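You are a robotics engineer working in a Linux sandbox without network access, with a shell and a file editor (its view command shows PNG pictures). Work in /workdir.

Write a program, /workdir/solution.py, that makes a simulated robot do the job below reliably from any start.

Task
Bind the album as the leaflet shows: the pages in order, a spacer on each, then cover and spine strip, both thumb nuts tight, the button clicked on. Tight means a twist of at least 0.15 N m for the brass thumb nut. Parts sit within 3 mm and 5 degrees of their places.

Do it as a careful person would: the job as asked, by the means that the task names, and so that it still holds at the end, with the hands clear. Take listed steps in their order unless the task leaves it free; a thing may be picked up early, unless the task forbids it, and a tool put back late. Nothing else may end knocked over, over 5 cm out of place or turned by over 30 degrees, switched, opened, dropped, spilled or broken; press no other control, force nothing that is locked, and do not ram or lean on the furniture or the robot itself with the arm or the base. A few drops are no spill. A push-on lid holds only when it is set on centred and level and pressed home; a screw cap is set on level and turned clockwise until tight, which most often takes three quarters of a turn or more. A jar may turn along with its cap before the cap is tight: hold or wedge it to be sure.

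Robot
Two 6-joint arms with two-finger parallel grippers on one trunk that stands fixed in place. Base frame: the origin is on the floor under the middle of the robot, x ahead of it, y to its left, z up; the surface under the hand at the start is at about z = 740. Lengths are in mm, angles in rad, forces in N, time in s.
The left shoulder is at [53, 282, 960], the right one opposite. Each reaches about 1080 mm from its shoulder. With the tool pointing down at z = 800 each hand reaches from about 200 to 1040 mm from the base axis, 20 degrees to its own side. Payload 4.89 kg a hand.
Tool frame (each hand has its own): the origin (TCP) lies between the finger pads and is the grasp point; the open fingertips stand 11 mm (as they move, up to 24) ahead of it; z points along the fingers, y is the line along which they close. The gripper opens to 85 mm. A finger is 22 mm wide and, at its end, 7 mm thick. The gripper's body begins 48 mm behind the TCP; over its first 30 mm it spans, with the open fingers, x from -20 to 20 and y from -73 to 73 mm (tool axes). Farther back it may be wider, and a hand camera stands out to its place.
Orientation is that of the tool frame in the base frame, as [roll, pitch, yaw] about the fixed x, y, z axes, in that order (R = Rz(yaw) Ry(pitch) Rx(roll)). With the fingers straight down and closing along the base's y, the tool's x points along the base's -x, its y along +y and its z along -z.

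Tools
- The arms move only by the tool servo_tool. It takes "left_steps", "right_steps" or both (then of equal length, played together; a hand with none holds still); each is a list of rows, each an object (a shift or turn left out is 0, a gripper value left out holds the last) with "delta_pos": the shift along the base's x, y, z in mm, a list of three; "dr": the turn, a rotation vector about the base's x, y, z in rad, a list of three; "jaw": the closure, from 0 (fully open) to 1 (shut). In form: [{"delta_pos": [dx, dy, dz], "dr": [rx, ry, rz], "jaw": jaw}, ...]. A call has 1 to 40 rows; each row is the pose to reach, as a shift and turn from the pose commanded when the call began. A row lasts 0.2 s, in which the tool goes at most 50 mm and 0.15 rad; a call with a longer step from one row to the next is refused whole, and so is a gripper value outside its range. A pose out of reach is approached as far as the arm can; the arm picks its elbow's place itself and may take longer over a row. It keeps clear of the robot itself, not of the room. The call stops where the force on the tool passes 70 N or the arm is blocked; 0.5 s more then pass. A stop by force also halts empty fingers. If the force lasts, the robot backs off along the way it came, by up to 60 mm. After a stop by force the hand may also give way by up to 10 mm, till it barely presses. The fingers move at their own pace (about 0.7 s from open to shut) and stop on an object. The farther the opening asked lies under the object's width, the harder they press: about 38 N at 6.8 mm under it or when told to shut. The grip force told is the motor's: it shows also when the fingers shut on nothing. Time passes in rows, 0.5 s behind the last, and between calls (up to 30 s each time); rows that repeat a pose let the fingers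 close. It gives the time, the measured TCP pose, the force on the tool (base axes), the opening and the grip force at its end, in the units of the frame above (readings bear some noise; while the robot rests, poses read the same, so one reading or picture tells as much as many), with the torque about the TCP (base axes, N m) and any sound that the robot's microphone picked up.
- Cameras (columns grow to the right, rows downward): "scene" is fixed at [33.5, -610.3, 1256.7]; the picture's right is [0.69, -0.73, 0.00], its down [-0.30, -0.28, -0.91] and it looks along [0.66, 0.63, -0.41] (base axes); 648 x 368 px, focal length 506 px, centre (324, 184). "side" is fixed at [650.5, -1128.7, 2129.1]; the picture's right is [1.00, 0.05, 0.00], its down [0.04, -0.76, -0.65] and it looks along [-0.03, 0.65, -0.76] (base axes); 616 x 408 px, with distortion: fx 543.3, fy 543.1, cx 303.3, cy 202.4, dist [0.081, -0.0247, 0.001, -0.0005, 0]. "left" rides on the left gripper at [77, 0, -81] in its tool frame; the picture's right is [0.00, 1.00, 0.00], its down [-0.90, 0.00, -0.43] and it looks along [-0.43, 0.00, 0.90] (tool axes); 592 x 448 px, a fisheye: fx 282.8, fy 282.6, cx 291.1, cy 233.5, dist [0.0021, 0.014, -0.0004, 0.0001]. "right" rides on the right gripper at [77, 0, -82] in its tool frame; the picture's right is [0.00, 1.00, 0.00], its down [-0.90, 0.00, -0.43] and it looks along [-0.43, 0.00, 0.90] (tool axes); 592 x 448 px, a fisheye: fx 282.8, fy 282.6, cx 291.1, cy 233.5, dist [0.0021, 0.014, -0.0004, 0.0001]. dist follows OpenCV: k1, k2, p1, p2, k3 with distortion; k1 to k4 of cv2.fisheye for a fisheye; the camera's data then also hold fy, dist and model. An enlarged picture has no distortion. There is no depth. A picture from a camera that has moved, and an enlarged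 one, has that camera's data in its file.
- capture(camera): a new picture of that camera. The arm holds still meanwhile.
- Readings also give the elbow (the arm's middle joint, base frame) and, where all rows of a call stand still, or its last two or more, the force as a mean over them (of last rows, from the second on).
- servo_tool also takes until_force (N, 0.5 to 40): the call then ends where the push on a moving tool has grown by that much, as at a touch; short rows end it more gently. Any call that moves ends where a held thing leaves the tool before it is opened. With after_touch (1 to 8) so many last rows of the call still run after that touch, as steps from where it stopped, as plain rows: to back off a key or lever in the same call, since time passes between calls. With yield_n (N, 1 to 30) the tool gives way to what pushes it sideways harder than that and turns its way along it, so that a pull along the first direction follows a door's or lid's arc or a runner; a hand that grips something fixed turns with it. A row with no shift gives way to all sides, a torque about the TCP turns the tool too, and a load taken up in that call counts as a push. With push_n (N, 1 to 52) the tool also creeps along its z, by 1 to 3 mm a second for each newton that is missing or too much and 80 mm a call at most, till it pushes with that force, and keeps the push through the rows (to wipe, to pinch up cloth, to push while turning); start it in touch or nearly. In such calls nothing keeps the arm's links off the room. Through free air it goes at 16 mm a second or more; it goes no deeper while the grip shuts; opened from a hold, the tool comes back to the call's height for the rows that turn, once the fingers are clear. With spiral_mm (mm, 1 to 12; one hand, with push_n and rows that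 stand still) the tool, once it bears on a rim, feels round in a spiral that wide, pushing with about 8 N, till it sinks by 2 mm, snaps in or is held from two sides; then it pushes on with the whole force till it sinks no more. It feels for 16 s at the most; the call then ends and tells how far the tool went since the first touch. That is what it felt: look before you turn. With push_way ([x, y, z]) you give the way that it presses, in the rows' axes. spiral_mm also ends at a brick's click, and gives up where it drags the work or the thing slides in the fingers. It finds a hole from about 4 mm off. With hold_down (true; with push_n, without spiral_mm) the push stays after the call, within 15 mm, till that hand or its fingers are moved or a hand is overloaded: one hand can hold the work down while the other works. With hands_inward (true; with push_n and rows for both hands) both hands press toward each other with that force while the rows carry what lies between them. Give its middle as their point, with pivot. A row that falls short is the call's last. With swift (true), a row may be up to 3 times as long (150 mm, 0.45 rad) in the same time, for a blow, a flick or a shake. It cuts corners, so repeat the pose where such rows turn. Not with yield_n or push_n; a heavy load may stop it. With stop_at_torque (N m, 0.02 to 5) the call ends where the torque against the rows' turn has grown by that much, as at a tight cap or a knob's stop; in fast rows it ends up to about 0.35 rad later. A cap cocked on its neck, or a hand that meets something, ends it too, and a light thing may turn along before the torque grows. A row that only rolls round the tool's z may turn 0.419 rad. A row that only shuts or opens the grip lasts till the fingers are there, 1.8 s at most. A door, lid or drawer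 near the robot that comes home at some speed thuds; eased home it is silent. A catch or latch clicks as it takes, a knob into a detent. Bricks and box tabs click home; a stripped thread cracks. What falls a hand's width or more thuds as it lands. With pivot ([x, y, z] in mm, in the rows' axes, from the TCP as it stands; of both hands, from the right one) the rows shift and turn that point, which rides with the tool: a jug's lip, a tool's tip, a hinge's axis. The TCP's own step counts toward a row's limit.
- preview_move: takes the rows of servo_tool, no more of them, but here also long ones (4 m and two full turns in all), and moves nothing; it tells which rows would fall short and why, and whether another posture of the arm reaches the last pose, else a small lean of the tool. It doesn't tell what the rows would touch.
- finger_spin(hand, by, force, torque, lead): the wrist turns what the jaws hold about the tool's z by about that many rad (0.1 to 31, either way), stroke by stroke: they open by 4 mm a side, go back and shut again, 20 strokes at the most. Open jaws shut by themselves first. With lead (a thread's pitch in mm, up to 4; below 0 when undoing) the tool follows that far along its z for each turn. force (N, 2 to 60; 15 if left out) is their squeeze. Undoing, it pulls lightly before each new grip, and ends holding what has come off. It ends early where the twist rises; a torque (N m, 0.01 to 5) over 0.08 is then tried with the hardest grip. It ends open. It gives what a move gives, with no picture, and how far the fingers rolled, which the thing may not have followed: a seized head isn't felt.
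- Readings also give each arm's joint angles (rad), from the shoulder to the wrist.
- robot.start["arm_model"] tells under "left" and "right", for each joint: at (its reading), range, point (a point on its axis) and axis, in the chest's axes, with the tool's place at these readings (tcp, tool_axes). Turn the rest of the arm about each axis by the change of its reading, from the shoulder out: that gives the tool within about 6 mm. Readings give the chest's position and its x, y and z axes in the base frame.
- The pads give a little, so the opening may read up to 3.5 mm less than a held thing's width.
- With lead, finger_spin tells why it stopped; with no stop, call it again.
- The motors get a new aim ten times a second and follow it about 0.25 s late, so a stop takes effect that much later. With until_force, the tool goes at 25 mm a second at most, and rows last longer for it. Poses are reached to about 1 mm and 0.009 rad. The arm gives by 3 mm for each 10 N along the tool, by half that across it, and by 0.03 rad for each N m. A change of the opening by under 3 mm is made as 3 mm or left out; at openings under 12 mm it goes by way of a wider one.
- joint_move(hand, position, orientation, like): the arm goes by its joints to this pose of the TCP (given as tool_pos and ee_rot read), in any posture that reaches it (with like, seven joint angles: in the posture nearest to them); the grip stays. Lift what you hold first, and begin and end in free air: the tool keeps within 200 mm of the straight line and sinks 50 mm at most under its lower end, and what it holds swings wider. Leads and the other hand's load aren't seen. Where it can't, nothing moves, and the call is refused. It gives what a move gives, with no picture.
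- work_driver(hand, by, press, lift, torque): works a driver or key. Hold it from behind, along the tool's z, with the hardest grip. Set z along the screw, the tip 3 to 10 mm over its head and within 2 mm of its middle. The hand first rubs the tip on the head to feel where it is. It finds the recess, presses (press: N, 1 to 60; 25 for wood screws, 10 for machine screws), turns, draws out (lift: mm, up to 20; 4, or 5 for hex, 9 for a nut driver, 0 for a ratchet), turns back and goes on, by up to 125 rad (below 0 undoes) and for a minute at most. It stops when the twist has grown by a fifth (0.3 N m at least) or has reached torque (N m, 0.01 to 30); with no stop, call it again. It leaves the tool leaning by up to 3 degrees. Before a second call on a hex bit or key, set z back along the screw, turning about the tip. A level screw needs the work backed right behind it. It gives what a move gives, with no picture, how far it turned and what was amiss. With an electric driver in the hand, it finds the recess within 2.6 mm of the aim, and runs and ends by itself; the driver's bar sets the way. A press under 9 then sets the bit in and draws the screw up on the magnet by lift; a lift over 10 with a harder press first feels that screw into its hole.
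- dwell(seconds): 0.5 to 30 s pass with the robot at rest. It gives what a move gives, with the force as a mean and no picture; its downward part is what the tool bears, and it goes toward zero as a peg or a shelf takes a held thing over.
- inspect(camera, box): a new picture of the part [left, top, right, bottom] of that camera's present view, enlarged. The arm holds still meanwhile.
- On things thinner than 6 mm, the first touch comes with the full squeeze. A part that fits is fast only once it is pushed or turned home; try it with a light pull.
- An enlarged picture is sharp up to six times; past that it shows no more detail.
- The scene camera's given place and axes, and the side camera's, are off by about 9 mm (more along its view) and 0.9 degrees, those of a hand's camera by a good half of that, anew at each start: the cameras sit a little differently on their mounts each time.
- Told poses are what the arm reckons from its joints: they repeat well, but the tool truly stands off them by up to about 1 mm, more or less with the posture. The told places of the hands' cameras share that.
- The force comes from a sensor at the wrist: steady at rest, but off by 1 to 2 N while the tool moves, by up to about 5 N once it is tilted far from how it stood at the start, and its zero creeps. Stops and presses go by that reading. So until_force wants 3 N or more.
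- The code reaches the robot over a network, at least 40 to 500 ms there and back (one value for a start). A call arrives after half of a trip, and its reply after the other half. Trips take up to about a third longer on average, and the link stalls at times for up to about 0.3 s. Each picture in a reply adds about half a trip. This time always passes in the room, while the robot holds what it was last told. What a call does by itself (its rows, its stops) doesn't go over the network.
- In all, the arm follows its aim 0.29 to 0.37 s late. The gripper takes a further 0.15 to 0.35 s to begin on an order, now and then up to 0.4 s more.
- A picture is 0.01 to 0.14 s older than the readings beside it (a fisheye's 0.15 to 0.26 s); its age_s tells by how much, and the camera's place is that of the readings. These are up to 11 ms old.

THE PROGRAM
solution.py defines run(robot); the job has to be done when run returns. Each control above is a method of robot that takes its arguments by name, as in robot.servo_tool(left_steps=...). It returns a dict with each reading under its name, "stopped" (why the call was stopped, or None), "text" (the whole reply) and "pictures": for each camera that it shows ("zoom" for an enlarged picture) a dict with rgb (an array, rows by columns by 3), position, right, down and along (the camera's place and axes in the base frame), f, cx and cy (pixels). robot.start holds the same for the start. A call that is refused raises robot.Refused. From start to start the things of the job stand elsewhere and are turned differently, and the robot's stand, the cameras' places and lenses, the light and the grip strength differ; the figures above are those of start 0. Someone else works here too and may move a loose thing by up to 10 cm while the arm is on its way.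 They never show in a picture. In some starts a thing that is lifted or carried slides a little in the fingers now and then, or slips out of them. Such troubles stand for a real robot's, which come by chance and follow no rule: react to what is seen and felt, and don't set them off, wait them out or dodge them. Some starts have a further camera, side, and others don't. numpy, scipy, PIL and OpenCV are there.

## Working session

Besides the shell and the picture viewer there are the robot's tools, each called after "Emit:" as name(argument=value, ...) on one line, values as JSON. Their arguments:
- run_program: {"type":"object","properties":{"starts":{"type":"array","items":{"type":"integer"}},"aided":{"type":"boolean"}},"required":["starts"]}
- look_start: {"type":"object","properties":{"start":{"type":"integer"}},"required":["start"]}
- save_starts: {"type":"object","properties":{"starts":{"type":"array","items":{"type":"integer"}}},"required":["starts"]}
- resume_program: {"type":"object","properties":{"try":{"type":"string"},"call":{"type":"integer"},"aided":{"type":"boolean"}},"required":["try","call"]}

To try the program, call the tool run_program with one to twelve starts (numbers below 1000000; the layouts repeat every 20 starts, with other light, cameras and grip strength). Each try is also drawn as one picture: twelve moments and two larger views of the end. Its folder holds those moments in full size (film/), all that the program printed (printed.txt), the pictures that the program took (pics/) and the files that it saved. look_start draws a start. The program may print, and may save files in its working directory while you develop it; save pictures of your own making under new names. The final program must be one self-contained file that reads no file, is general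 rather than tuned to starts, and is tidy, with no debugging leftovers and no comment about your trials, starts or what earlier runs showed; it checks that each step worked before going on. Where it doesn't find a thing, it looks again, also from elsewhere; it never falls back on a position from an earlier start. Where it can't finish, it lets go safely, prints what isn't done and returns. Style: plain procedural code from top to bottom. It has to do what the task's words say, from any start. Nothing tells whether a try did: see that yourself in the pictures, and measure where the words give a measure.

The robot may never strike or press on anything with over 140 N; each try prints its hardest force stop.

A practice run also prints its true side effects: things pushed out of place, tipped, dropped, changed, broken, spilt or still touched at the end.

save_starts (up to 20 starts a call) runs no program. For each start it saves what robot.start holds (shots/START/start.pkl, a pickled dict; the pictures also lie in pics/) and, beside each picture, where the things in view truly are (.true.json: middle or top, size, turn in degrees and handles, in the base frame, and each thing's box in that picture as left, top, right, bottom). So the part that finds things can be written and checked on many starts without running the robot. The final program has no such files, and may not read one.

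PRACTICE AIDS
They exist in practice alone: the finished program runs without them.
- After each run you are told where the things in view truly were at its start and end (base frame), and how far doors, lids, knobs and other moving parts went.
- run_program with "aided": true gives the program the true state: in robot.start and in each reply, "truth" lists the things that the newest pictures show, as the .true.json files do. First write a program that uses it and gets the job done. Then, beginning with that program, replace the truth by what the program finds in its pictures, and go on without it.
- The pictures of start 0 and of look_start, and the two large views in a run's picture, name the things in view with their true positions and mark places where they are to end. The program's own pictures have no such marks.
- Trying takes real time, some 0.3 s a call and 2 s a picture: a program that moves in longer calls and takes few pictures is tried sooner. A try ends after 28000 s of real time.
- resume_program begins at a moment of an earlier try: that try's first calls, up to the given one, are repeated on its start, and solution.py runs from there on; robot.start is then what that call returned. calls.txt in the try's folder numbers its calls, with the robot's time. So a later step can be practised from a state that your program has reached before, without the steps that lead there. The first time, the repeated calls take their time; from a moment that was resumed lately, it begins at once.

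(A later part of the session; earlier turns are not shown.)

```bash
cd /workdir; cat src/3_vision.py; cat dev/tally.py dev/rep.py dev/off.py dev/edit.py dev/mkresume.py
```

```text
# ---------------------------------------------------------------- pictures

def told_camera(picture):
    axes = np.stack([picture["right"], picture["down"], picture["along"]], 1)
    return make_pose(picture["position"], Rotation.from_matrix(axes).as_matrix())


def make_view(hand, picture):
    """A hand camera's picture with the poses of the tool and of the calibrated camera."""
    arm = state[hand]
    tool = told_camera(picture) @ np.linalg.inv(arm["told mount"])
    tool[:3, 3] = reading(hand, "tool_pos")
    return dict(picture, hand=hand, tool=tool, camera=tool @ arm["mount"])


def project(view, points):
    """Pixels (as array indices: column, row) at which points of the base frame are seen."""
    x, y, z = np.moveaxis((points - view["camera"][:3, 3]) @ view["camera"][:3, :3], -1, 0)
    if view.get("model") == "fisheye":
        radius = np.hypot(x, y) + 1e-9
        angle = np.minimum(np.arctan2(radius, z), 1.5)
        scale = angle * np.polyval([*view["dist"][::-1], 1], angle ** 2) / radius
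    else:
        scale = 1 / np.maximum(z, 1)
    return np.stack([view["cx"] - 0.5 + view["f"] * x * scale,
                     view["cy"] - 0.5 + view.get("fy", view["f"]) * y * scale], -1)


def sample(image, pixels):
    grid = np.atleast_2d(pixels[..., 0]), np.atleast_2d(pixels[..., 1])
    values = cv2.remap(image, *(np.float32(g) for g in grid), cv2.INTER_LINEAR)
    return values.reshape(pixels.shape[:-1] + image.shape[2:])


def plane(centre, half_x, half_y, cell):
    """A level grid of points about the centre; rows run along x, columns along y."""
    xs, ys = np.arange(-half_x, half_x + 1e-6, cell), np.arange(-half_y, half_y + 1e-6, cell)
    return (lattice(xs, ys, [0]) + centre).reshape(len(xs), len(ys), 3)


def photograph(robot, hand, points=None):
    """The hand camera's whole view, or an enlarged one that takes in the points."""
    if points is None:
        return make_view(hand, robot.capture(camera=hand)["pictures"][hand])
    lens = dict(state[hand]["lens"], camera=tool_pose(hand) @ state[hand]["mount"])
    pixels, size = project(lens, points), np.array(lens["rgb"].shape[1::-1])
    low = np.clip(pixels.min(0) - 4, 0, size - 40)
    high = np.clip(pixels.max(0) + 4, low + 40, size)
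    box = [int(v) for v in (*low, *high)]
    return make_view(hand, robot.inspect(camera=hand, box=box)["pictures"]["zoom"])


def mat_colour(rgb):
    hue, saturation, value = cv2.split(cv2.cvtColor(np.float32(rgb), cv2.COLOR_RGB2HSV))
    green = (hue > 110) & (hue < 190) & (saturation > 0.2) & (value > 30)
    return np.median(rgb[green], 0) if green.mean() > 0.01 else np.array([50.0, 90, 73])


def colour_map(view, colour):
    """How well each pixel has that colour, from 0 to 1."""
    def within(values, limits, margin):
        return np.clip(1 + np.minimum(values - limits[0], limits[1] - values) / margin, 0, 1)

    if "hsv" not in view:
        rgb = cv2.GaussianBlur(np.float32(view["rgb"]), (0, 0), 0.8)
        hue, saturation, value = cv2.split(cv2.cvtColor(rgb * state[view["hand"]]["balance"], cv2.COLOR_RGB2HSV))
        view["hsv"] = (hue + 80) % 360 - 80, saturation, value / mat_colour(rgb[::4, ::4])[1]
        view["glare"] = np.float32(rgb[..., :2].min(2) > 246)
    if colour not in view:
        match = np.prod([within(*each) for each in zip(view["hsv"], COLOURS[colour], (10, 0.06, 0.3))], 0)
        glare = {"white": 0.8, "pink": 0.6, "brass": 0.8, "kraft": 0.6}.get(colour, 0)
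        view[colour] = np.float32(np.maximum(match, glare * view["glare"]))
    return view[colour]


def edge_strength(view, pixels, normals):
    """The colour's change across the normals at the pixels, in multiples of the picture's grain."""
    if "slopes" not in view:
        rgb = cv2.GaussianBlur(np.float32(view["rgb"]), (0, 0), 1.0)
        slopes = [cv2.Sobel(rgb, -1, 1, 0) / 8, cv2.Sobel(rgb, -1, 0, 1) / 8]
        grain = max(0.6, np.median(np.linalg.norm(slopes[0][::4, ::4], axis=2)))
        view["slopes"] = [np.float32(slope / grain) for slope in slopes]
    across = sum(sample(view["slopes"][k], pixels) * normals[..., k, None] for k in (0, 1))
    return np.linalg.norm(across, axis=-1)


# ---------------------------------------------------------------- what the parts look like

def circle(centre, radius, count):
    """Points on a level circle, and the ways outward from them."""
    angles = (np.arange(count) + 0.5) * 2 * np.pi / count
    outward = np.stack([np.cos(angles), np.sin(angles), np.zeros(count)], 1)
    return np.asarray(centre) + radius * outward, outward


def rectangle(half_x, half_y, height, corner=3):
    """Points on a level rectangle's sides, and the ways outward from them."""
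    ends = lattice([-half_x, half_x], np.linspace(corner - half_y, half_y - corner, 14), [height])
    sides = lattice(np.linspace(corner - half_x, half_x - corner, 36), [-half_y, half_y], [height])
    return np.vstack([ends, sides]), np.vstack([np.sign(ends) * [1, 0, 0], np.sign(sides) * [0, 1, 0]])


def holes_of(name):
    width, thickness, _ = FLAT[name]
    return lattice([-HOLE_X, HOLE_X], [width / 2 - HOLE_INSET], [thickness])


def flat_edges(name, eye):
    width, thickness, _ = FLAT[name]
    points, outward = rectangle(LENGTH / 2, width / 2, thickness)
    if name != "back cover":
        for hole in holes_of(name):
            rim, away = circle(hole, HOLE_RADIUS, 36)
            points, outward = np.vstack([points, rim]), np.vstack([outward, -away])
    # An edge whose side wall shows beside it can't be told from the wall's lower edge.
    wall = thickness * np.sum((eye - points) * outward, 1) / max(eye[2] - thickness, 1)
    return points[wall < 0.3], np.cross(UP, outward[wall < 0.3])


def round_edges(cylinders, bores, eye):
    points, tangents = [], []
    across = unit(np.cross(UP, eye))
    for radius, bottom, top in cylinders:
        for height in {bottom, top}:
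            rim, outward = circle(UP * height, radius, int(20 + 2.5 * radius))
            points.append(rim)
            tangents.append(np.cross(UP, outward))
        for height in np.arange(bottom + 0.7, top - 0.5, 0.8):
            points.append([UP * height + across * radius, UP * height - across * radius])
            tangents.append([UP, UP])
    for height in bores:
        rim, outward = circle(UP * height, BORE_RADIUS, 32)
        points.append(rim)
        tangents.append(np.cross(UP, outward))
    points, tangents = np.vstack(points), np.vstack(tangents)
    sight = points[:, None] + unit(eye - points)[:, None] * np.geomspace(0.1, 25, 30)[:, None]
    hidden = np.zeros(len(points), bool)
    for radius, bottom, top in cylinders:
        inside = np.hypot(sight[..., 0], sight[..., 1]) < radius
        hidden |= (inside & (sight[..., 2] > bottom) & (sight[..., 2] < top)).any(1)
    return points[~hidden], tangents[~hidden]


def edges_of(name, eye):
    """Points and tangents of the edges that are seen from the eye, all in the part's frame."""
    if name in FLAT:
        return flat_edges(name, eye)
    if name in ROUND:
        return round_edges(*ROUND[name][:2], eye)
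    points, tangents = [], []
    for tip in PINS[name]:
        rim, along = round_edges([(2.5, -8, -1), (1.55, 0, 0)], [], eye - tip)
        outline = (rim[:, 2] > -7.5) & ((rim[:, 2] != -1) | (rim[:, :2] @ (eye - tip)[:2] < 0))
        points.append(rim[outline] + tip)
        tangents.append(along[outline])
    return np.vstack(points), np.vstack(tangents)


def patches_of(name):
    """Colour patches in the part's frame: points, colour, and the weight that they count with."""
    if name in ROUND:
        disc = np.vstack([circle(UP * 10, radius, 4 * radius)[0] for radius in (4, 6, 8)])
        around, colour = circle(UP * 10, 17, 48)[0], ROUND[name][2]
        return [(disc, colour, 0.8), (around, "mat", 0.2), (around, colour, -0.4)]
    width, top, colour = FLAT[name]
    spine = lattice(np.arange(-56, 57, 4), width / 2 - np.array([3, 8, 13]), [top])
    around = rectangle(LENGTH / 2 + 12, width / 2 + 11, top)[0]
    if name == "back cover":
        face = lattice(np.arange(-56, 57, 8), np.arange(-24, 25, 6), [top])
        jig = lattice([-66, -64, 64, 66], np.arange(-30, 31, 4), [top])
        return [(face, colour, 0.55), (jig, "kraft", 0.25), (around, "mat", 0.2)]
    holes = np.vstack([circle(hole, 1, 4)[0] for hole in holes_of(name)])
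    patches = [(rectangle(LENGTH / 2 - 1.7, width / 2 - 1.7, top)[0], colour, 0.35),
               (rectangle(LENGTH / 2 + 2.5, width / 2 + 2.5, top)[0], colour, -0.3),
               (around, "mat", 0.2), (holes, colour, -0.1)]
    if "page" in name:
        photo = lattice(np.arange(-30, 31, 4), [-20, -18, 4, 6], [top + PHOTO_HEIGHT])
        return patches + [(spine, colour, 0.3), (photo, "white", 0.15)]
    if name == "front cover":
        label = lattice(np.arange(30, 55, 4), np.arange(-20, 5, 4), [top])
        return patches + [(spine, colour, 0.3), (label, "white", 0.15)]
    return patches + [(spine, colour, 0.45)]


# ---------------------------------------------------------------- finding and measuring

def rim_shown(view, name, grid):
    """The share of a level round part's rim that shows as an edge, for each point of the grid."""
    radius, _, top = ROUND[name][0][-1]
    shares = []
    for point, outward in zip(*circle(UP * top, radius, 20)):
        pixels = project(view, grid + point)
        along = unit(project(view, grid + point + np.cross(UP, outward)) - pixels)
        strength = edge_strength(view, pixels, along[..., ::-1] * [1, -1]) - 2 * edge_strength(view, pixels, along)
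        shares.append(np.clip(strength / 3 - 0.3, 0, 1))
    return np.mean(shares, 0)


def newly_covered(view, earlier):
    """How much of something new lies about each pixel, since an earlier view from the same place."""
    now, then = (cv2.GaussianBlur(np.float32(each["rgb"] / mat_colour(each["rgb"])[1]), (0, 0), 1)
                 for each in (view, earlier))
    near = np.ones((5, 5))
    change = np.maximum(now - cv2.dilate(then, near), cv2.erode(then, near) - now).max(2)
    return cv2.GaussianBlur(np.float32(change > 0.3) * (1 - colour_map(view, "mat")), (0, 0), 3)


def detect(view, name, grid, count=4, bonus=0):
    """The likeliest level poses of the part on a grid of points, by colour, each with its score."""
    cell, radius = grid[1, 0, 0] - grid[0, 0, 0], 20 if name in ROUND else 84
    patches = patches_of(name)
    pixels = project(view, grid + UP * patches[0][0][0, 2])
    maps = {colour: sample(colour_map(view, colour), pixels) for _, colour, _ in patches}
    middle = int(radius / cell)
    yaws = [0.0] if name in ROUND else np.radians(np.arange(-90, 270 if FLAT[name][0] > 20 else 90, 5))
    scores = []
    for yaw in yaws:
        kernels = {colour: np.zeros((2 * middle + 1,) * 2, np.float32) for colour in maps}
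        for points, colour, weight in patches:
            cells = np.rint(points @ turn("z", yaw).T / cell).astype(int) + middle
            np.add.at(kernels[colour], (cells[:, 0], cells[:, 1]), weight / len(points))
        scores.append(sum(cv2.filter2D(maps[c], -1, kernels[c], borderType=cv2.BORDER_CONSTANT) for c in maps))
    best, which = np.max(scores, 0) + bonus, np.argmax(scores, 0)
    found = []
    while len(found) < count and best.max() > 0.35:
        at = np.unravel_index(best.argmax(), best.shape)
        pose = make_pose(grid[at], turn("z", yaws[which[at]]))
        found.append((best[at], pose))
        local = np.abs(apply(np.linalg.inv(pose), grid))
        best[(local[..., 0] < 0.8 * radius) & (local[..., 1] < 16)] = 0
    return found


def likeness(views, name, pose):
    """How well the part's colours match the views at that pose."""
    return np.mean([sum(weight * sample(colour_map(view, colour), project(view, apply(pose, points))).mean()
                        for points, colour, weight in patches_of(name)) for view in views])


def scores_about(views, name, pose, steps):
    """How well a flat part's colours match the views after each of these steps from the pose."""
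    turns = Rotation.from_rotvec(steps[:, 3:]).as_matrix().transpose(0, 2, 1)
    scores = np.zeros(len(steps))
    for view in views:
        eye = apply(np.linalg.inv(pose), view["camera"][:3, 3])
        facing = np.clip(4 * turns[:, 2] @ unit(eye), 0, 1)
        for points, colour, weight in patches_of(name):
            if colour != "mat":
                pixels = project(view, apply(pose, points @ turns + steps[:, None, :3]))
                scores += facing * weight * sample(colour_map(view, colour), pixels).mean(1)
    return scores


def search(views, name, pose, spread, seed=0):
    """The pose near the given one whose colour patches match best, by a narrowing random search."""
    random = np.random.default_rng(seed)
    mean, scatter = np.zeros(6), np.diag(np.square(spread))
    for _ in range(12):
        steps = random.multivariate_normal(mean, scatter, 400)
        scores = scores_about(views, name, pose, steps) - 0.003 * np.sum(np.square(steps / spread), 1)
        best = steps[np.argsort(-scores)[:40]]
        mean, scatter = best.mean(0), 0.8 * np.cov(best.T) + 0.2 * scatter
    return nudged(pose, mean)


def seen_edges(view, name, pose):
    """The part's edge points in view, their pixels, their normals there, and pixels per mm."""
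    points, tangents = edges_of(name, apply(np.linalg.inv(pose), view["camera"][:3, 3]))
    pixels = project(view, apply(pose, points))
    along = unit(project(view, apply(pose, points + 0.1 * tangents)) - pixels)
    depth = apply(np.linalg.inv(view["camera"]) @ pose, points)[:, 2]
    return points, pixels, along[:, ::-1] * [1, -1], view["f"] / np.maximum(depth, 1)


def refine(views, name, pose, spread, spans=(2.0, 1.2, 0.7, 0.5)):
    """Fits the part's edges to those in the views. Gives the pose and the share of edges found."""
    start, step, offsets = pose, np.zeros(6), np.linspace(-1, 1, 33)
    for span in spans:
        matches = []
        for view in views:
            points, pixels, normals, scale = seen_edges(view, name, pose)
            reach = normals * (span * scale)[:, None]
            strength = edge_strength(view, pixels[:, None] + offsets[:, None] * reach[:, None], normals[:, None])
            peaks = (strength[:, 1:-1] >= strength[:, :-2]) & (strength[:, 1:-1] > strength[:, 2:])
            strength = strength[:, 1:-1] * peaks
            best = np.argmax(np.sqrt(strength) * (1 - 0.5 * offsets[1:-1] ** 2), 1)
            trust = np.clip(strength[np.arange(len(best)), best] / 2.5 - 1, 0, 1)
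            matches.append((view, points, pixels + offsets[best + 1, None] * reach, normals / scale[:, None], trust))

        def misfit(trial):
            placed = nudged(start, trial)
            return np.concatenate([np.sum((project(v, apply(placed, p)) - edge) * n, 1) for v, p, edge, n, _ in matches])

        trust = np.concatenate([match[4] for match in matches])
        slopes = np.stack([(misfit(step + 1e-4 * axis) - misfit(step)) / 1e-4 for axis in np.eye(6)], 1)
        prior = np.diag(np.square(0.3 / np.asarray(spread)))
        for tolerance in span * np.array([1, 0.5, 0.25, 0.25]):
            errors = misfit(step)
            weighted = slopes.T * trust / (1 + np.square(errors / tolerance))
            step = step - np.linalg.solve(weighted @ slopes + prior, weighted @ errors + prior @ step)
        pose = nudged(start, step)
    return pose, np.mean(trust * (np.abs(misfit(step)) < 0.3))


def measure_flat(views, name, pose, spread, enough):
    """A flat part's pose, from a guess that is good to about the spread, with the share of edges found."""
    best = refine(views, name, pose, spread)
    for seed in range(3):
        if best[1] >= enough:
            break
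        other = refine(views, name, search(views, name, pose, np.array(spread), seed), spread)
        best = max(best, other, key=lambda fit: fit[1])
    return best


def measure_round(views, name, guesses, shifts, spread):
    """Tries each guess of a round part's pose at each of the shifts, then fits the best ones."""
    trials = []
    for pose in guesses:
        score = 0
        for view in views:
            points, _, normals, _ = seen_edges(view, name, pose)
            strength = edge_strength(view, project(view, apply(pose, points) + shifts[:, None]), normals)
            score = score + np.sum(strength / (strength + 8), 1) / np.sqrt(len(points))
        trials.append((score.max(), shifted(pose, shifts[score.argmax()])))
    fits = []
    for _, pose in sorted(trials, key=lambda trial: -trial[0])[:5]:
        pose, support = refine(views, name, pose, spread, (1.0, 0.7, 0.5))
        strength = np.concatenate([edge_strength(view, *seen_edges(view, name, pose)[1:3]) for view in views])
        fits.append((np.sum(strength / (strength + 8)) / np.sqrt(len(strength)), pose, support))
    return max(fits, key=lambda fit: fit[0])[1:]


def resting_poses(name, place):
    """The ways in which a round part can lie with its middle over that place."""
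    lean, height = (np.pi / 2, 11.3) if name == "nut" else (1.39, 10.0)
    ways = [(np.eye(3), 6.5), (turn("y", np.pi), 6.5)]
    ways += [(turn("ZY", yaw, lean), height) for yaw in np.radians(np.arange(0, 360, 12))]
    return [make_pose(place + UP * height - axes[:, 2] * ROUND_HEIGHT / 2, axes) for axes, height in ways]


def solve_mount(fits, name):
    """The camera's pose on the tool that makes the fits of one level part agree.

    Gives it with the part's height and the misfit that is left, in mm. The camera's place along
    the tool's z doesn't show in such views, and stays as it is.
    """
    mount, first = state[fits[0][0]["hand"]]["mount"], fits[0][1]
    outline = rectangle(LENGTH / 2, FLAT[name][0] / 2, FLAT[name][1])[0]

    def mount_at(trial):
        return make_pose(mount[:3, 3] + [*trial[:2], 0], turn("xyz", *trial[2:5]) @ mount[:3, :3])

    def misfit(trial):
        points = apply(make_pose(trial[5:8], turn("z", trial[8])), outline)
        return np.concatenate([(project(dict(view, camera=view["tool"] @ mount_at(trial)), points)
                                - project(view, apply(pose, outline))).ravel()
                               * np.linalg.norm(view["camera"][:3, 3] - pose[:3, 3]) / view["f"]
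                               for view, pose in fits])

    result = least_squares(misfit, [0] * 5 + [*first[:3, 3], yaw_of(first)], x_scale="jac")
    return mount_at(result.x), result.x[7], np.sqrt(np.mean(result.fun ** 2))
"""tally.py PREFIX: per part with trouble: drops, retries, failed grips, true tilts."""
import sys,re,glob
for f in sorted(glob.glob(f'/workdir/runs/{sys.argv[1]}*/log.txt')):
    o=[]
    for part in re.split(r'\n(?=.*>> )',open(f).read())[1:]:
        if 'RETRY' in part:
            o.append('%s@%s d%d r%d g%d t%s'%(re.search(r'RETRY (\w+)',part)[1][:4],part.split()[0],part.count('DROP')+part.count('left the tool'),part.count('RETRY'),len(re.findall(r' grip .*False',part)),'/'.join(t for t in re.findall(r'tilt (\d+)',part)[1:6] if int(t)>1)))
    print(f.split('/')[-2][9:],'; '.join(x for x in o if not x.endswith('d1 r1 g0 t')),'| easy',sum(x.endswith('d1 r1 g0 t') for x in o))
"""rep.py RUN [from_call to_call]: the gist of a log around drops and retries."""
import sys,re,glob
for f in sorted(glob.glob(f'/workdir/runs/{sys.argv[1]}/log.txt')):
    print('==',f.split('/')[-2]); on=False; a,b=(int(x) for x in sys.argv[2:4]) if len(sys.argv)>3 else (0,1e9)
    for l in open(f):
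        if not re.match(r' *\d+ ',l): print(l.rstrip()[:160]); continue
        if '>>' in l: on=False
        if 'DROP' in l or 'RETRY' in l or 'left the tool' in l: on=True
        if on and a<=int(l.split()[0])<=b and re.search(r'DROP|truth|recognise| grip |thread|set_on|tip_over|drag_clear|lay_flat|left the tool|out of reach|heard'+('|sightings|stopped' if len(sys.argv)>3 else ''),l):
            l=re.sub(r'(\d\.\d)\d',r'\1',' '.join(l.split()[:1]+l.split()[2:])); l=re.sub(r'recognise (\S+) .*? \[.*?\] =',r'rec \1',l); print(l[:150])
"""Offline harness."""
import sys, pickle, time, os, glob
import numpy as np, cv2
sys.path.insert(0,'/workdir/dev')
from mont import mont
np.set_printoptions(precision=2,suppress=True,linewidth=200)
for f in sorted(glob.glob('/workdir/src/*.py')): exec(compile(open(f).read(),f,'exec'))
def init(s):
    d=pickle.load(open(f'/workdir/shots/{s}/start.pkl','rb')); state['reply']=d
    for h in SIDE:
        p=d['pictures'][h]; m=np.linalg.inv(tool_pose(h))@told_camera(p); c=mat_colour(p['rgb']); w=MAT_BLUE*c[1]/c[2]
        state[h]={'told mount':m,'mount':m,'lens':p,'balance':np.float32([1/w,1,w]),'mat':749.,'aim':tool_pose(h)}
    return d
def V(d):
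    state['reply']=d['read']; return make_view(d['hand'],d['pic'])
def load(run,s):
    init(s); D=pickle.load(open(f'/workdir/runs/{run}_start{s}/data.pkl','rb'))
    for h,m in pickle.load(open(f'/workdir/dev/mount{s}.pkl','rb')).items(): state[h]['mount']=m
    return D
def views(folder):
    """Views of a debug run (dicts with truth and tag); also sets the state."""
    d=pickle.load(open(glob.glob(f'/workdir/runs/{folder}*/views.pkl')[0],'rb')); state.update(d['state'])
    for v in d['views']: v['rgb']=cv2.imdecode(v.pop('png'),1)
    return d['views']
def short(n):
    for k in list(FLAT)+list(ROUND):
        if all(w in n.split() for w in k.split()): return k
def draw(view,name,pose,im=None,crop=False):
    im=view['rgb'].copy() if im is None else im
    px=seen_edges(view,name,pose)[1]
    for u in px: cv2.circle(im,tuple(np.rint(np.clip(u,-1e4,1e4)*8).astype(int)),6,(255,0,255),-1,cv2.LINE_AA,3)
    if crop:
        c=(px.min(0)+px.max(0))/2; r=(px.max(0)-px.min(0)).max()*0.7
        im=cv2.resize(cv2.getRectSubPix(im,(int(2*r),int(2*r)),tuple(map(float,c))),(crop,crop),interpolation=cv2.INTER_AREA)
    return im
def fmt(P): return f"{P[:3,3]} {np.degrees(Rotation.from_matrix(P[:3,:3]).as_euler('xyz'))}"
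def lazy(run):
    """Undecoded views of a run plus its log; dec(v) makes one usable."""
    d=pickle.load(open(f'/workdir/runs/{run}/views.pkl','rb')); state.update(d['state'])
    return d['views'], open(f'/workdir/runs/{run}/log.txt').read().split('\n')
def dec(v):
    v=dict(v); v['rgb']=cv2.imdecode(v.pop('png'),1); return v
def allruns(*pre): return sorted(os.path.basename(r) for p in pre for r in glob.glob(f'/workdir/runs/{p}*'))
import re
def sub(f,a,b,n=1):
    p='/workdir/src/'+f if '/' not in f else '/workdir/'+f; s=open(p).read()
    assert s.count(a)>=1 and (n==0 or s.count(a)==n),(f,a,s.count(a)); open(p,'w').write(s.replace(a,b))
def func(f,name,new):
    p='/workdir/src/'+f; s=open(p).read()
    m=re.search(r'^def %s\(.*?(?=^\n\n\S|\Z)'%name,s,re.S|re.M); assert m,name
    s=s[:m.start()]+new.strip('\n')+'\n'+s[m.end():] if new else s[:m.start()]+s[m.end():].lstrip('\n')
    open(p,'w').write(s)
"""mkresume.py RUN CALL > addon: restores the state of that moment; follow with a `def job(robot)`."""
import sys,pickle,base64,zlib,glob
d=pickle.load(open(glob.glob(f'/workdir/runs/{sys.argv[1]}/views.pkl')[0],'rb'))
k=max(c for c in d['states'] if c<=int(sys.argv[2]))
print(f'''
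import base64 as _b, zlib as _z
def _run(robot):
    state.update(_pk.loads(_z.decompress(_b.b64decode({base64.b64encode(zlib.compress(d['states'][k]))!r}))))
    state['reply'] = robot.start
    for h in SIDE: state[h]['aim'] = tool_pose(h)
    job(robot)
''')
```

Emit:
run_program(starts=[23,33,36,37,38,39,24,25], aided=true)

```text
start 23: the program ran to its end; ended at 2086 s after 859 calls; force stops 0; side effects: none; picture: runs/016_start23/film.png
truly, at the start (base frame, mm): green album page middle [733.0, 295.0, 762.0], turned -90.0 degrees; kraft spacer middle [733.0, -280.0, 761.0], turned -90.0 degrees; pink album page middle [628.0, 95.0, 762.0], turned -90.0 degrees; kraft spacer middle [733.0, -327.0, 761.0], turned -90.0 degrees; yellow album page middle [761.0, 145.0, 762.0], turned -90.0 degrees; kraft spacer middle [733.0, -374.0, 761.0], turned -90.0 degrees; blue album page middle [628.0, 195.0, 762.0], turned -90.0 degrees; kraft spacer middle [761.0, -233.0, 761.0], turned -90.0 degrees; album front cover middle [628.0, -155.0, 764.0], turned -90.0 degrees; red spine strip middle [628.0, -230.0, 760.0], turned -90.0 degrees; brass thumb nut middle [738.0, -43.0, 755.0], turned -77.0 degrees; brass thumb nut middle [811.0, -65.0, 755.0], turned -9.0 degrees; ivory cover button middle [714.0, 24.0, 755.0], turned -115.0 degrees; album back cover middle [603.0, -30.0, 783.0], turned -90.0 degrees; album project board middle [673.0, -30.0, 752.0], turned -90.0 degrees
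truly, at the end (base frame, mm): green album page middle [603.0, -30.0, 767.0], turned -90.0 degrees; kraft spacer middle [604.0, -10.0, 775.0], turned -89.0 degrees; pink album page middle [604.0, -29.0, 774.0], turned -89.0 degrees; kraft spacer middle [603.0, -11.0, 768.0], turned -90.0 degrees; yellow album page middle [603.0, -30.0, 780.0], turned -90.0 degrees; kraft spacer middle [603.0, -11.0, 781.0], turned -89.0 degrees; blue album page middle [603.0, -30.0, 787.0], turned -90.0 degrees; kraft spacer middle [604.0, -11.0, 788.0], turned -89.0 degrees; album front cover middle [603.0, -30.0, 795.0], turned -89.0 degrees; red spine strip middle [604.0, -11.0, 794.0], turned -90.0 degrees; brass thumb nut middle [643.0, -10.0, 802.0], turned -116.0 degrees; brass thumb nut middle [563.0, -11.0, 802.0], turned -68.0 degrees; ivory cover button middle [600.0, -40.0, 803.0], turned 102.0 degrees; album back cover middle [603.0, -30.0, 783.0], turned -90.0 degrees; album project board middle [673.0, -30.0, 752.0], turned -90.0 degrees; album leaflet middle [943.0, -30.0, 873.0], turned -90.0 degrees
Stopped: no loose button is to be found. Not done: button.
 859 2085.8 END real 3607 s, cpu 221 s ; retries: [' green page ', ' green page ', ' green page ', ' green page ', ' green page ', ' green page ', ' yellow page', ' blue page [', ' blue page [', ' blue page [', ' spacer [ 75', ' front cover', ' front cover', ' front cover', ' spine strip', ' spine strip', ' button [721', ' button [589']

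start 33: the program ran to its end; ended at 966 s after 554 calls; force stops 0; side effects: none; picture: runs/016_start33/film.png
truly, at the start (base frame, mm): green album page middle [733.0, 295.0, 762.0], turned -90.0 degrees; kraft spacer middle [733.0, -280.0, 761.0], turned -90.0 degrees; pink album page middle [628.0, 95.0, 762.0], turned -90.0 degrees; kraft spacer middle [733.0, -327.0, 761.0], turned -90.0 degrees; yellow album page middle [761.0, 145.0, 762.0], turned -90.0 degrees; kraft spacer middle [733.0, -374.0, 761.0], turned -90.0 degrees; blue album page middle [628.0, 195.0, 762.0], turned -90.0 degrees; kraft spacer middle [761.0, -233.0, 761.0], turned -90.0 degrees; album front cover middle [628.0, -155.0, 764.0], turned -90.0 degrees; red spine strip middle [628.0, -230.0, 760.0], turned -90.0 degrees; brass thumb nut middle [809.0, -161.0, 755.0], turned 45.0 degrees; brass thumb nut middle [731.0, -27.0, 755.0], turned -99.0 degrees; ivory cover button middle [776.0, 23.0, 755.0], turned 45.0 degrees; album back cover middle [603.0, -30.0, 783.0], turned -90.0 degrees; album project board middle [673.0, -30.0, 752.0], turned -90.0 degrees
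truly, at the end (base frame, mm): green album page middle [604.0, -30.0, 767.0], turned -90.0 degrees; kraft spacer middle [604.0, -12.0, 775.0], turned -91.0 degrees; pink album page middle [604.0, -30.0, 774.0], turned -90.0 degrees; kraft spacer middle [604.0, -12.0, 768.0], turned -90.0 degrees; yellow album page middle [604.0, -30.0, 780.0], turned -90.0 degrees; kraft spacer middle [604.0, -11.0, 781.0], turned -90.0 degrees; blue album page middle [604.0, -30.0, 786.0], turned -90.0 degrees; kraft spacer middle [608.0, -20.0, 794.0], turned -91.0 degrees; album front cover middle [628.0, -155.0, 764.0], turned -90.0 degrees; red spine strip middle [628.0, -230.0, 760.0], turned -90.0 degrees; brass thumb nut middle [809.0, -161.0, 755.0], turned 45.0 degrees; brass thumb nut middle [731.0, -27.0, 755.0], turned -99.0 degrees; ivory cover button middle [776.0, 23.0, 755.0], turned 45.0 degrees; album back cover middle [604.0, -31.0, 783.0], turned -90.0 degrees; album project board middle [673.0, -30.0, 752.0], turned -90.0 degrees; album leaflet middle [947.0, -47.0, 873.0], turned -90.0 degrees
Stopped: no loose spacer is to be found. Not done: spacer, front cover, spine strip, first thumb nut, second thumb nut, button.
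 554  966.2 END real 1422 s, cpu 166 s ; retries: [' spacer [ 66', ' spacer [611', ' yellow page', ' yellow page', ' yellow page', ' yellow page', ' yellow page', ' yellow page', ' yellow page', ' spacer [598', ' blue page [', ' spacer [604']

start 36: the program ran to its end; ended at 374 s after 200 calls; force stops 0; side effects: none; picture: runs/016_start36/film.png
truly, at the start (base frame, mm): green album page middle [783.0, 345.0, 762.0], turned -90.0 degrees; kraft spacer middle [783.0, -230.0, 761.0], turned -90.0 degrees; pink album page middle [678.0, 145.0, 762.0], turned -90.0 degrees; kraft spacer middle [783.0, -277.0, 761.0], turned -90.0 degrees; yellow album page middle [811.0, 195.0, 762.0], turned -90.0 degrees; kraft spacer middle [783.0, -324.0, 761.0], turned -90.0 degrees; blue album page middle [678.0, 245.0, 762.0], turned -90.0 degrees; kraft spacer middle [811.0, -183.0, 761.0], turned -90.0 degrees; album front cover middle [678.0, -105.0, 764.0], turned -90.0 degrees; red spine strip middle [678.0, -180.0, 760.0], turned -90.0 degrees; brass thumb nut middle [868.0, -75.0, 755.0], turned -22.0 degrees; brass thumb nut middle [818.0, 44.0, 755.0], turned 72.0 degrees; ivory cover button middle [813.0, 135.0, 755.0], turned -5.0 degrees; album back cover middle [653.0, 20.0, 783.0], turned -90.0 degrees; album project board middle [723.0, 20.0, 752.0], turned -90.0 degrees; album leaflet middle [993.0, 20.0, 873.0], turned -90.0 degrees
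truly, at the end (base frame, mm): green album page middle [669.0, 74.0, 760.0], turned -86.0 degrees; kraft spacer middle [783.0, -230.0, 761.0], turned -90.0 degrees; pink album page middle [678.0, 145.0, 762.0], turned -90.0 degrees; kraft spacer middle [783.0, -277.0, 761.0], turned -90.0 degrees; yellow album page middle [811.0, 195.0, 762.0], turned -90.0 degrees; kraft spacer middle [783.0, -324.0, 761.0], turned -90.0 degrees; blue album page middle [678.0, 245.0, 762.0], turned -90.0 degrees; kraft spacer middle [811.0, -183.0, 761.0], turned -90.0 degrees; album front cover middle [678.0, -105.0, 764.0], turned -90.0 degrees; red spine strip middle [678.0, -180.0, 760.0], turned -90.0 degrees; brass thumb nut middle [868.0, -75.0, 755.0], turned -22.0 degrees; brass thumb nut middle [818.0, 44.0, 755.0], turned 72.0 degrees; ivory cover button middle [813.0, 135.0, 755.0], turned -5.0 degrees; album project board middle [723.0, 20.0, 752.0], turned -90.0 degrees; album back cover middle [653.0, 20.0, 783.0], turned -90.0 degrees; album leaflet middle [993.0, 20.0, 873.0], turned -90.0 degrees
Stopped: the green page does not go onto the posts. Not done: green page, spacer, pink page, spacer, yellow page, spacer, blue page, spacer, front cover, spine strip, first thumb nut, second thumb nut, button.
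 200  374.0 END real 528 s, cpu 62 s ; retries: [' green page ', ' green page ', ' green page ', ' green page ', ' green page ', ' green page ', ' green page ', ' green page ', ' green page ']

start 37: the program ran to its end; ended at 1432 s after 685 calls; force stops 0; side effects: none; picture: runs/016_start37/film.png
truly, at the start (base frame, mm): green album page middle [733.0, 295.0, 762.0], turned -90.0 degrees; kraft spacer middle [733.0, -280.0, 761.0], turned -90.0 degrees; pink album page middle [628.0, 95.0, 762.0], turned -90.0 degrees; kraft spacer middle [733.0, -327.0, 761.0], turned -90.0 degrees; yellow album page middle [761.0, 145.0, 762.0], turned -90.0 degrees; kraft spacer middle [733.0, -374.0, 761.0], turned -90.0 degrees; blue album page middle [628.0, 195.0, 762.0], turned -90.0 degrees; kraft spacer middle [761.0, -233.0, 761.0], turned -90.0 degrees; album front cover middle [628.0, -155.0, 764.0], turned -90.0 degrees; red spine strip middle [628.0, -230.0, 760.0], turned -90.0 degrees; brass thumb nut middle [771.0, -41.0, 755.0], turned 122.0 degrees; brass thumb nut middle [788.0, 44.0, 755.0], turned 96.0 degrees; ivory cover button middle [780.0, -91.0, 755.0], turned 155.0 degrees; album back cover middle [603.0, -30.0, 783.0], turned -90.0 degrees; album project board middle [673.0, -30.0, 752.0], turned -90.0 degrees; yellow stamped t-shirt middle [539.0, -733.0, 770.0], its own corners (two of the hem, then the upper outer ends) [[504.0, -722.0, 742.0], [514.0, -664.0, 742.0], [495.0, -701.0, 763.0], [574.0, -733.0, 741.0]], the middle of its top edge [572.0, -670.0, 742.0], 21% lying open
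truly, at the end (base frame, mm): green album page middle [602.0, -31.0, 767.0], turned -90.0 degrees; kraft spacer middle [602.0, -12.0, 775.0], turned -90.0 degrees; pink album page middle [602.0, -31.0, 774.0], turned -90.0 degrees; kraft spacer middle [602.0, -12.0, 768.0], turned -90.0 degrees; yellow album page middle [602.0, -31.0, 780.0], turned -90.0 degrees; kraft spacer middle [602.0, -12.0, 781.0], turned -90.0 degrees; blue album page middle [602.0, -31.0, 787.0], turned -90.0 degrees; kraft spacer middle [602.0, -12.0, 788.0], turned -90.0 degrees; album front cover middle [603.0, -30.0, 795.0], turned -90.0 degrees; red spine strip middle [602.0, -12.0, 794.0], turned -90.0 degrees; brass thumb nut middle [562.0, -11.0, 802.0], turned 67.0 degrees; brass thumb nut middle [642.0, -12.0, 802.0], turned 70.0 degrees; ivory cover button middle [598.0, -38.0, 799.0], turned -127.0 degrees; album back cover middle [602.0, -31.0, 783.0], turned -90.0 degrees; album project board middle [673.0, -30.0, 752.0], turned -90.0 degrees; album leaflet middle [945.0, 11.0, 873.0], turned -89.0 degrees
The album is bound.
 685 1432.0 END real 3215 s, cpu 83 s ; retries: [' pink page [', ' pink page [', ' front cover', ' front cover', ' spine strip', ' spine strip', ' spine strip', ' spine strip', ' spine strip', ' nut [701.8 ', ' nut [670.7 ', ' nut [613.3 ', ' nut [714.8 ', ' nut [613.2 ']

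start 38: the program ran to its end; ended at 1469 s after 649 calls; force stops 0; side effects: none; picture: runs/016_start38/film.png
truly, at the start (base frame, mm): green album page middle [683.0, 295.0, 762.0], turned -90.0 degrees; kraft spacer middle [683.0, -280.0, 761.0], turned -90.0 degrees; pink album page middle [578.0, 95.0, 762.0], turned -90.0 degrees; kraft spacer middle [683.0, -327.0, 761.0], turned -90.0 degrees; yellow album page middle [711.0, 145.0, 762.0], turned -90.0 degrees; kraft spacer middle [683.0, -374.0, 761.0], turned -90.0 degrees; blue album page middle [578.0, 195.0, 762.0], turned -90.0 degrees; kraft spacer middle [711.0, -233.0, 761.0], turned -90.0 degrees; album front cover middle [578.0, -155.0, 764.0], turned -90.0 degrees; red spine strip middle [578.0, -230.0, 760.0], turned -90.0 degrees; brass thumb nut middle [674.0, -45.0, 755.0], turned 139.0 degrees; brass thumb nut middle [762.0, -45.0, 755.0], turned -8.0 degrees; ivory cover button middle [719.0, 83.0, 755.0], turned 126.0 degrees; album project board middle [623.0, -30.0, 752.0], turned -90.0 degrees; album back cover middle [553.0, -30.0, 783.0], turned -90.0 degrees; album leaflet middle [896.0, -22.0, 873.0], turned -91.0 degrees
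truly, at the end (base frame, mm): green album page middle [553.0, -31.0, 767.0], turned -90.0 degrees; kraft spacer middle [553.0, -12.0, 768.0], turned -90.0 degrees; pink album page middle [552.0, -30.0, 774.0], turned -90.0 degrees; kraft spacer middle [553.0, -12.0, 781.0], turned -89.0 degrees; yellow album page middle [552.0, -31.0, 780.0], turned -90.0 degrees; kraft spacer middle [553.0, -12.0, 775.0], turned -90.0 degrees; blue album page middle [552.0, -30.0, 786.0], turned -90.0 degrees; kraft spacer middle [552.0, -11.0, 788.0], turned -90.0 degrees; album front cover middle [552.0, -30.0, 795.0], turned -91.0 degrees; red spine strip middle [553.0, -12.0, 794.0], turned -90.0 degrees; brass thumb nut middle [592.0, -12.0, 802.0], turned 85.0 degrees; brass thumb nut middle [512.0, -12.0, 802.0], turned 63.0 degrees; ivory cover button middle [547.0, -38.0, 799.0], turned 32.0 degrees; album back cover middle [552.0, -31.0, 783.0], turned -90.0 degrees; album project board middle [623.0, -30.0, 752.0], turned -90.0 degrees; album leaflet middle [896.0, -22.0, 873.0], turned -91.0 degrees
The album is bound.
 649 1468.6 END real 2770 s, cpu 62 s ; retries: [' green page ', ' spacer [ 63', ' blue page [', ' spine strip', ' nut [667.3 ', ' nut [ 563.1', ' nut [ 527.1', ' nut [597.9 ', ' nut [746.2 ', ' nut [ 562.3', ' nut [ 516.6', ' nut [ 562.6']

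start 39: the program ran to its end; ended at 1665 s after 774 calls; force stops 0; side effects: none; picture: runs/016_start39/film.png
truly, at the start (base frame, mm): green album page middle [683.0, 295.0, 762.0], turned -90.0 degrees; kraft spacer middle [683.0, -280.0, 761.0], turned -90.0 degrees; pink album page middle [578.0, 95.0, 762.0], turned -90.0 degrees; kraft spacer middle [683.0, -327.0, 761.0], turned -90.0 degrees; yellow album page middle [711.0, 145.0, 762.0], turned -90.0 degrees; kraft spacer middle [683.0, -374.0, 761.0], turned -90.0 degrees; blue album page middle [578.0, 195.0, 762.0], turned -90.0 degrees; kraft spacer middle [711.0, -233.0, 761.0], turned -90.0 degrees; album front cover middle [578.0, -155.0, 764.0], turned -90.0 degrees; red spine strip middle [578.0, -230.0, 760.0], turned -90.0 degrees; brass thumb nut middle [742.0, 59.0, 755.0], turned 66.0 degrees; brass thumb nut middle [682.0, 19.0, 755.0], turned -62.0 degrees; ivory cover button middle [699.0, 62.0, 755.0], turned 69.0 degrees; album back cover middle [553.0, -30.0, 783.0], turned -90.0 degrees; album project board middle [623.0, -30.0, 752.0], turned -90.0 degrees; album leaflet middle [893.0, -30.0, 873.0], turned -90.0 degrees
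truly, at the end (base frame, mm): green album page middle [552.0, -30.0, 767.0], turned -90.0 degrees; kraft spacer middle [553.0, -12.0, 775.0], turned -90.0 degrees; pink album page middle [553.0, -31.0, 774.0], turned -90.0 degrees; kraft spacer middle [553.0, -12.0, 768.0], turned -90.0 degrees; yellow album page middle [553.0, -30.0, 780.0], turned -90.0 degrees; kraft spacer middle [552.0, -12.0, 781.0], turned 90.0 degrees; blue album page middle [552.0, -30.0, 787.0], turned -90.0 degrees; kraft spacer middle [553.0, -11.0, 788.0], turned -90.0 degrees; album front cover middle [552.0, -30.0, 795.0], turned -90.0 degrees; red spine strip middle [552.0, -12.0, 794.0], turned -90.0 degrees; brass thumb nut middle [592.0, -11.0, 802.0], turned 157.0 degrees; brass thumb nut middle [512.0, -11.0, 802.0], turned -29.0 degrees; ivory cover button middle [547.0, -38.0, 799.0], turned -103.0 degrees; album project board middle [623.0, -30.0, 752.0], turned -90.0 degrees; album back cover middle [552.0, -30.0, 783.0], turned -90.0 degrees; album leaflet middle [893.0, -30.0, 873.0], turned -90.0 degrees
The album is bound.
 774 1665.0 END real 3210 s, cpu 86 s ; retries: [' spacer [ 61', ' pink page [', ' pink page [', ' spacer [568', ' spacer [568', ' spacer [615', ' spacer [592', ' spacer [568', ' spacer [568', ' spine strip', ' nut [604.3 ', ' nut [590.1 ', ' nut [562.6 ', ' nut [666.7 ', ' nut [634.  ', ' nut [578.2 ', ' nut [529.1 ', ' nut [573.2 ', ' button [667', ' button [610']

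start 24: the program ran to its end; ended at 1323 s after 635 calls; force stops 0; side effects: none; picture: runs/016_start24/film.png
truly, at the start (base frame, mm): green album page middle [783.0, 295.0, 762.0], turned -90.0 degrees; kraft spacer middle [783.0, -280.0, 761.0], turned -90.0 degrees; pink album page middle [678.0, 95.0, 762.0], turned -90.0 degrees; kraft spacer middle [783.0, -327.0, 761.0], turned -90.0 degrees; yellow album page middle [811.0, 145.0, 762.0], turned -90.0 degrees; kraft spacer middle [783.0, -374.0, 761.0], turned -90.0 degrees; blue album page middle [678.0, 195.0, 762.0], turned -90.0 degrees; kraft spacer middle [811.0, -233.0, 761.0], turned -90.0 degrees; album front cover middle [678.0, -155.0, 764.0], turned -90.0 degrees; red spine strip middle [678.0, -230.0, 760.0], turned -90.0 degrees; brass thumb nut middle [780.0, -153.0, 755.0], turned -92.0 degrees; brass thumb nut middle [855.0, -50.0, 755.0], turned -24.0 degrees; ivory cover button middle [764.0, 88.0, 755.0], turned -6.0 degrees; album back cover middle [653.0, -30.0, 783.0], turned -90.0 degrees; album project board middle [723.0, -30.0, 752.0], turned -90.0 degrees
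truly, at the end (base frame, mm): green album page middle [654.0, -30.0, 767.0], turned -89.0 degrees; kraft spacer middle [653.0, -11.0, 768.0], turned -89.0 degrees; pink album page middle [653.0, -30.0, 774.0], turned -90.0 degrees; kraft spacer middle [653.0, -11.0, 781.0], turned -89.0 degrees; yellow album page middle [653.0, -29.0, 780.0], turned -89.0 degrees; kraft spacer middle [653.0, -11.0, 775.0], turned -89.0 degrees; blue album page middle [653.0, -30.0, 786.0], turned -89.0 degrees; kraft spacer middle [653.0, -11.0, 788.0], turned -89.0 degrees; album front cover middle [653.0, -30.0, 795.0], turned -89.0 degrees; red spine strip middle [653.0, -11.0, 794.0], turned -89.0 degrees; brass thumb nut middle [694.0, -10.0, 802.0], turned -142.0 degrees; brass thumb nut middle [614.0, -11.0, 802.0], turned -80.0 degrees; ivory cover button middle [648.0, -38.0, 799.0], turned -97.0 degrees; album back cover middle [654.0, -30.0, 783.0], turned -90.0 degrees; album project board middle [723.0, -30.0, 752.0], turned -90.0 degrees; album leaflet middle [995.0, -22.0, 873.0], turned -89.0 degrees
The album is bound.
 635 1323.1 END real 2489 s, cpu 70 s ; retries: [' spacer [ 78', ' pink page [', ' pink page [', ' pink page [', ' pink page [', ' pink page [', ' pink page [', ' pink page [', ' pink page [', ' yellow page', ' blue page [', ' spacer [713', ' nut [863.4 ', ' nut [769.5 ']

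start 25: the program ran to its end; ended at 708 s after 380 calls; force stops 0; side effects: none; picture: runs/016_start25/film.png
truly, at the start (base frame, mm): green album page middle [683.0, 295.0, 762.0], turned -90.0 degrees; kraft spacer middle [683.0, -280.0, 761.0], turned -90.0 degrees; pink album page middle [578.0, 95.0, 762.0], turned -90.0 degrees; kraft spacer middle [683.0, -327.0, 761.0], turned -90.0 degrees; yellow album page middle [711.0, 145.0, 762.0], turned -90.0 degrees; kraft spacer middle [683.0, -374.0, 761.0], turned -90.0 degrees; blue album page middle [578.0, 195.0, 762.0], turned -90.0 degrees; kraft spacer middle [711.0, -233.0, 761.0], turned -90.0 degrees; album front cover middle [578.0, -155.0, 764.0], turned -90.0 degrees; red spine strip middle [578.0, -230.0, 760.0], turned -90.0 degrees; brass thumb nut middle [672.0, -117.0, 755.0], turned 89.0 degrees; brass thumb nut middle [596.0, 25.0, 755.0], turned 179.0 degrees; ivory cover button middle [763.0, -82.0, 755.0], turned 2.0 degrees; album back cover middle [553.0, -30.0, 783.0], turned -90.0 degrees; album project board middle [623.0, -30.0, 752.0], turned -90.0 degrees
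truly, at the end (base frame, mm): green album page middle [553.0, -30.0, 767.0], turned -90.0 degrees; kraft spacer middle [684.0, -291.0, 757.0], turned -88.0 degrees; pink album page middle [552.0, -30.0, 774.0], turned -90.0 degrees; kraft spacer middle [552.0, -11.0, 768.0], turned -90.0 degrees; yellow album page middle [711.0, 145.0, 762.0], turned -90.0 degrees; kraft spacer middle [553.0, -10.0, 775.0], turned -90.0 degrees; blue album page middle [578.0, 195.0, 762.0], turned -90.0 degrees; kraft spacer middle [712.0, -219.0, 757.0], turned 178.0 degrees; album front cover middle [578.0, -155.0, 764.0], turned -90.0 degrees; red spine strip middle [578.0, -230.0, 760.0], turned -90.0 degrees; brass thumb nut middle [672.0, -117.0, 755.0], turned 89.0 degrees; brass thumb nut middle [596.0, 25.0, 755.0], turned 179.0 degrees; ivory cover button middle [763.0, -82.0, 755.0], turned 2.0 degrees; album project board middle [623.0, -30.0, 752.0], turned -90.0 degrees; album back cover middle [552.0, -30.0, 783.0], turned -90.0 degrees; album leaflet middle [897.0, -44.0, 873.0], turned -91.0 degrees
Stopped: the yellow page does not go onto the posts. Not done: yellow page, spacer, blue page, spacer, front cover, spine strip, first thumb nut, second thumb nut, button.
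 380  707.9 END real 1027 s, cpu 160 s ; retries: [' spacer [ 68', ' yellow page', ' yellow page', ' yellow page', ' yellow page', ' yellow page', ' yellow page', ' yellow page', ' yellow page', ' yellow page']
```

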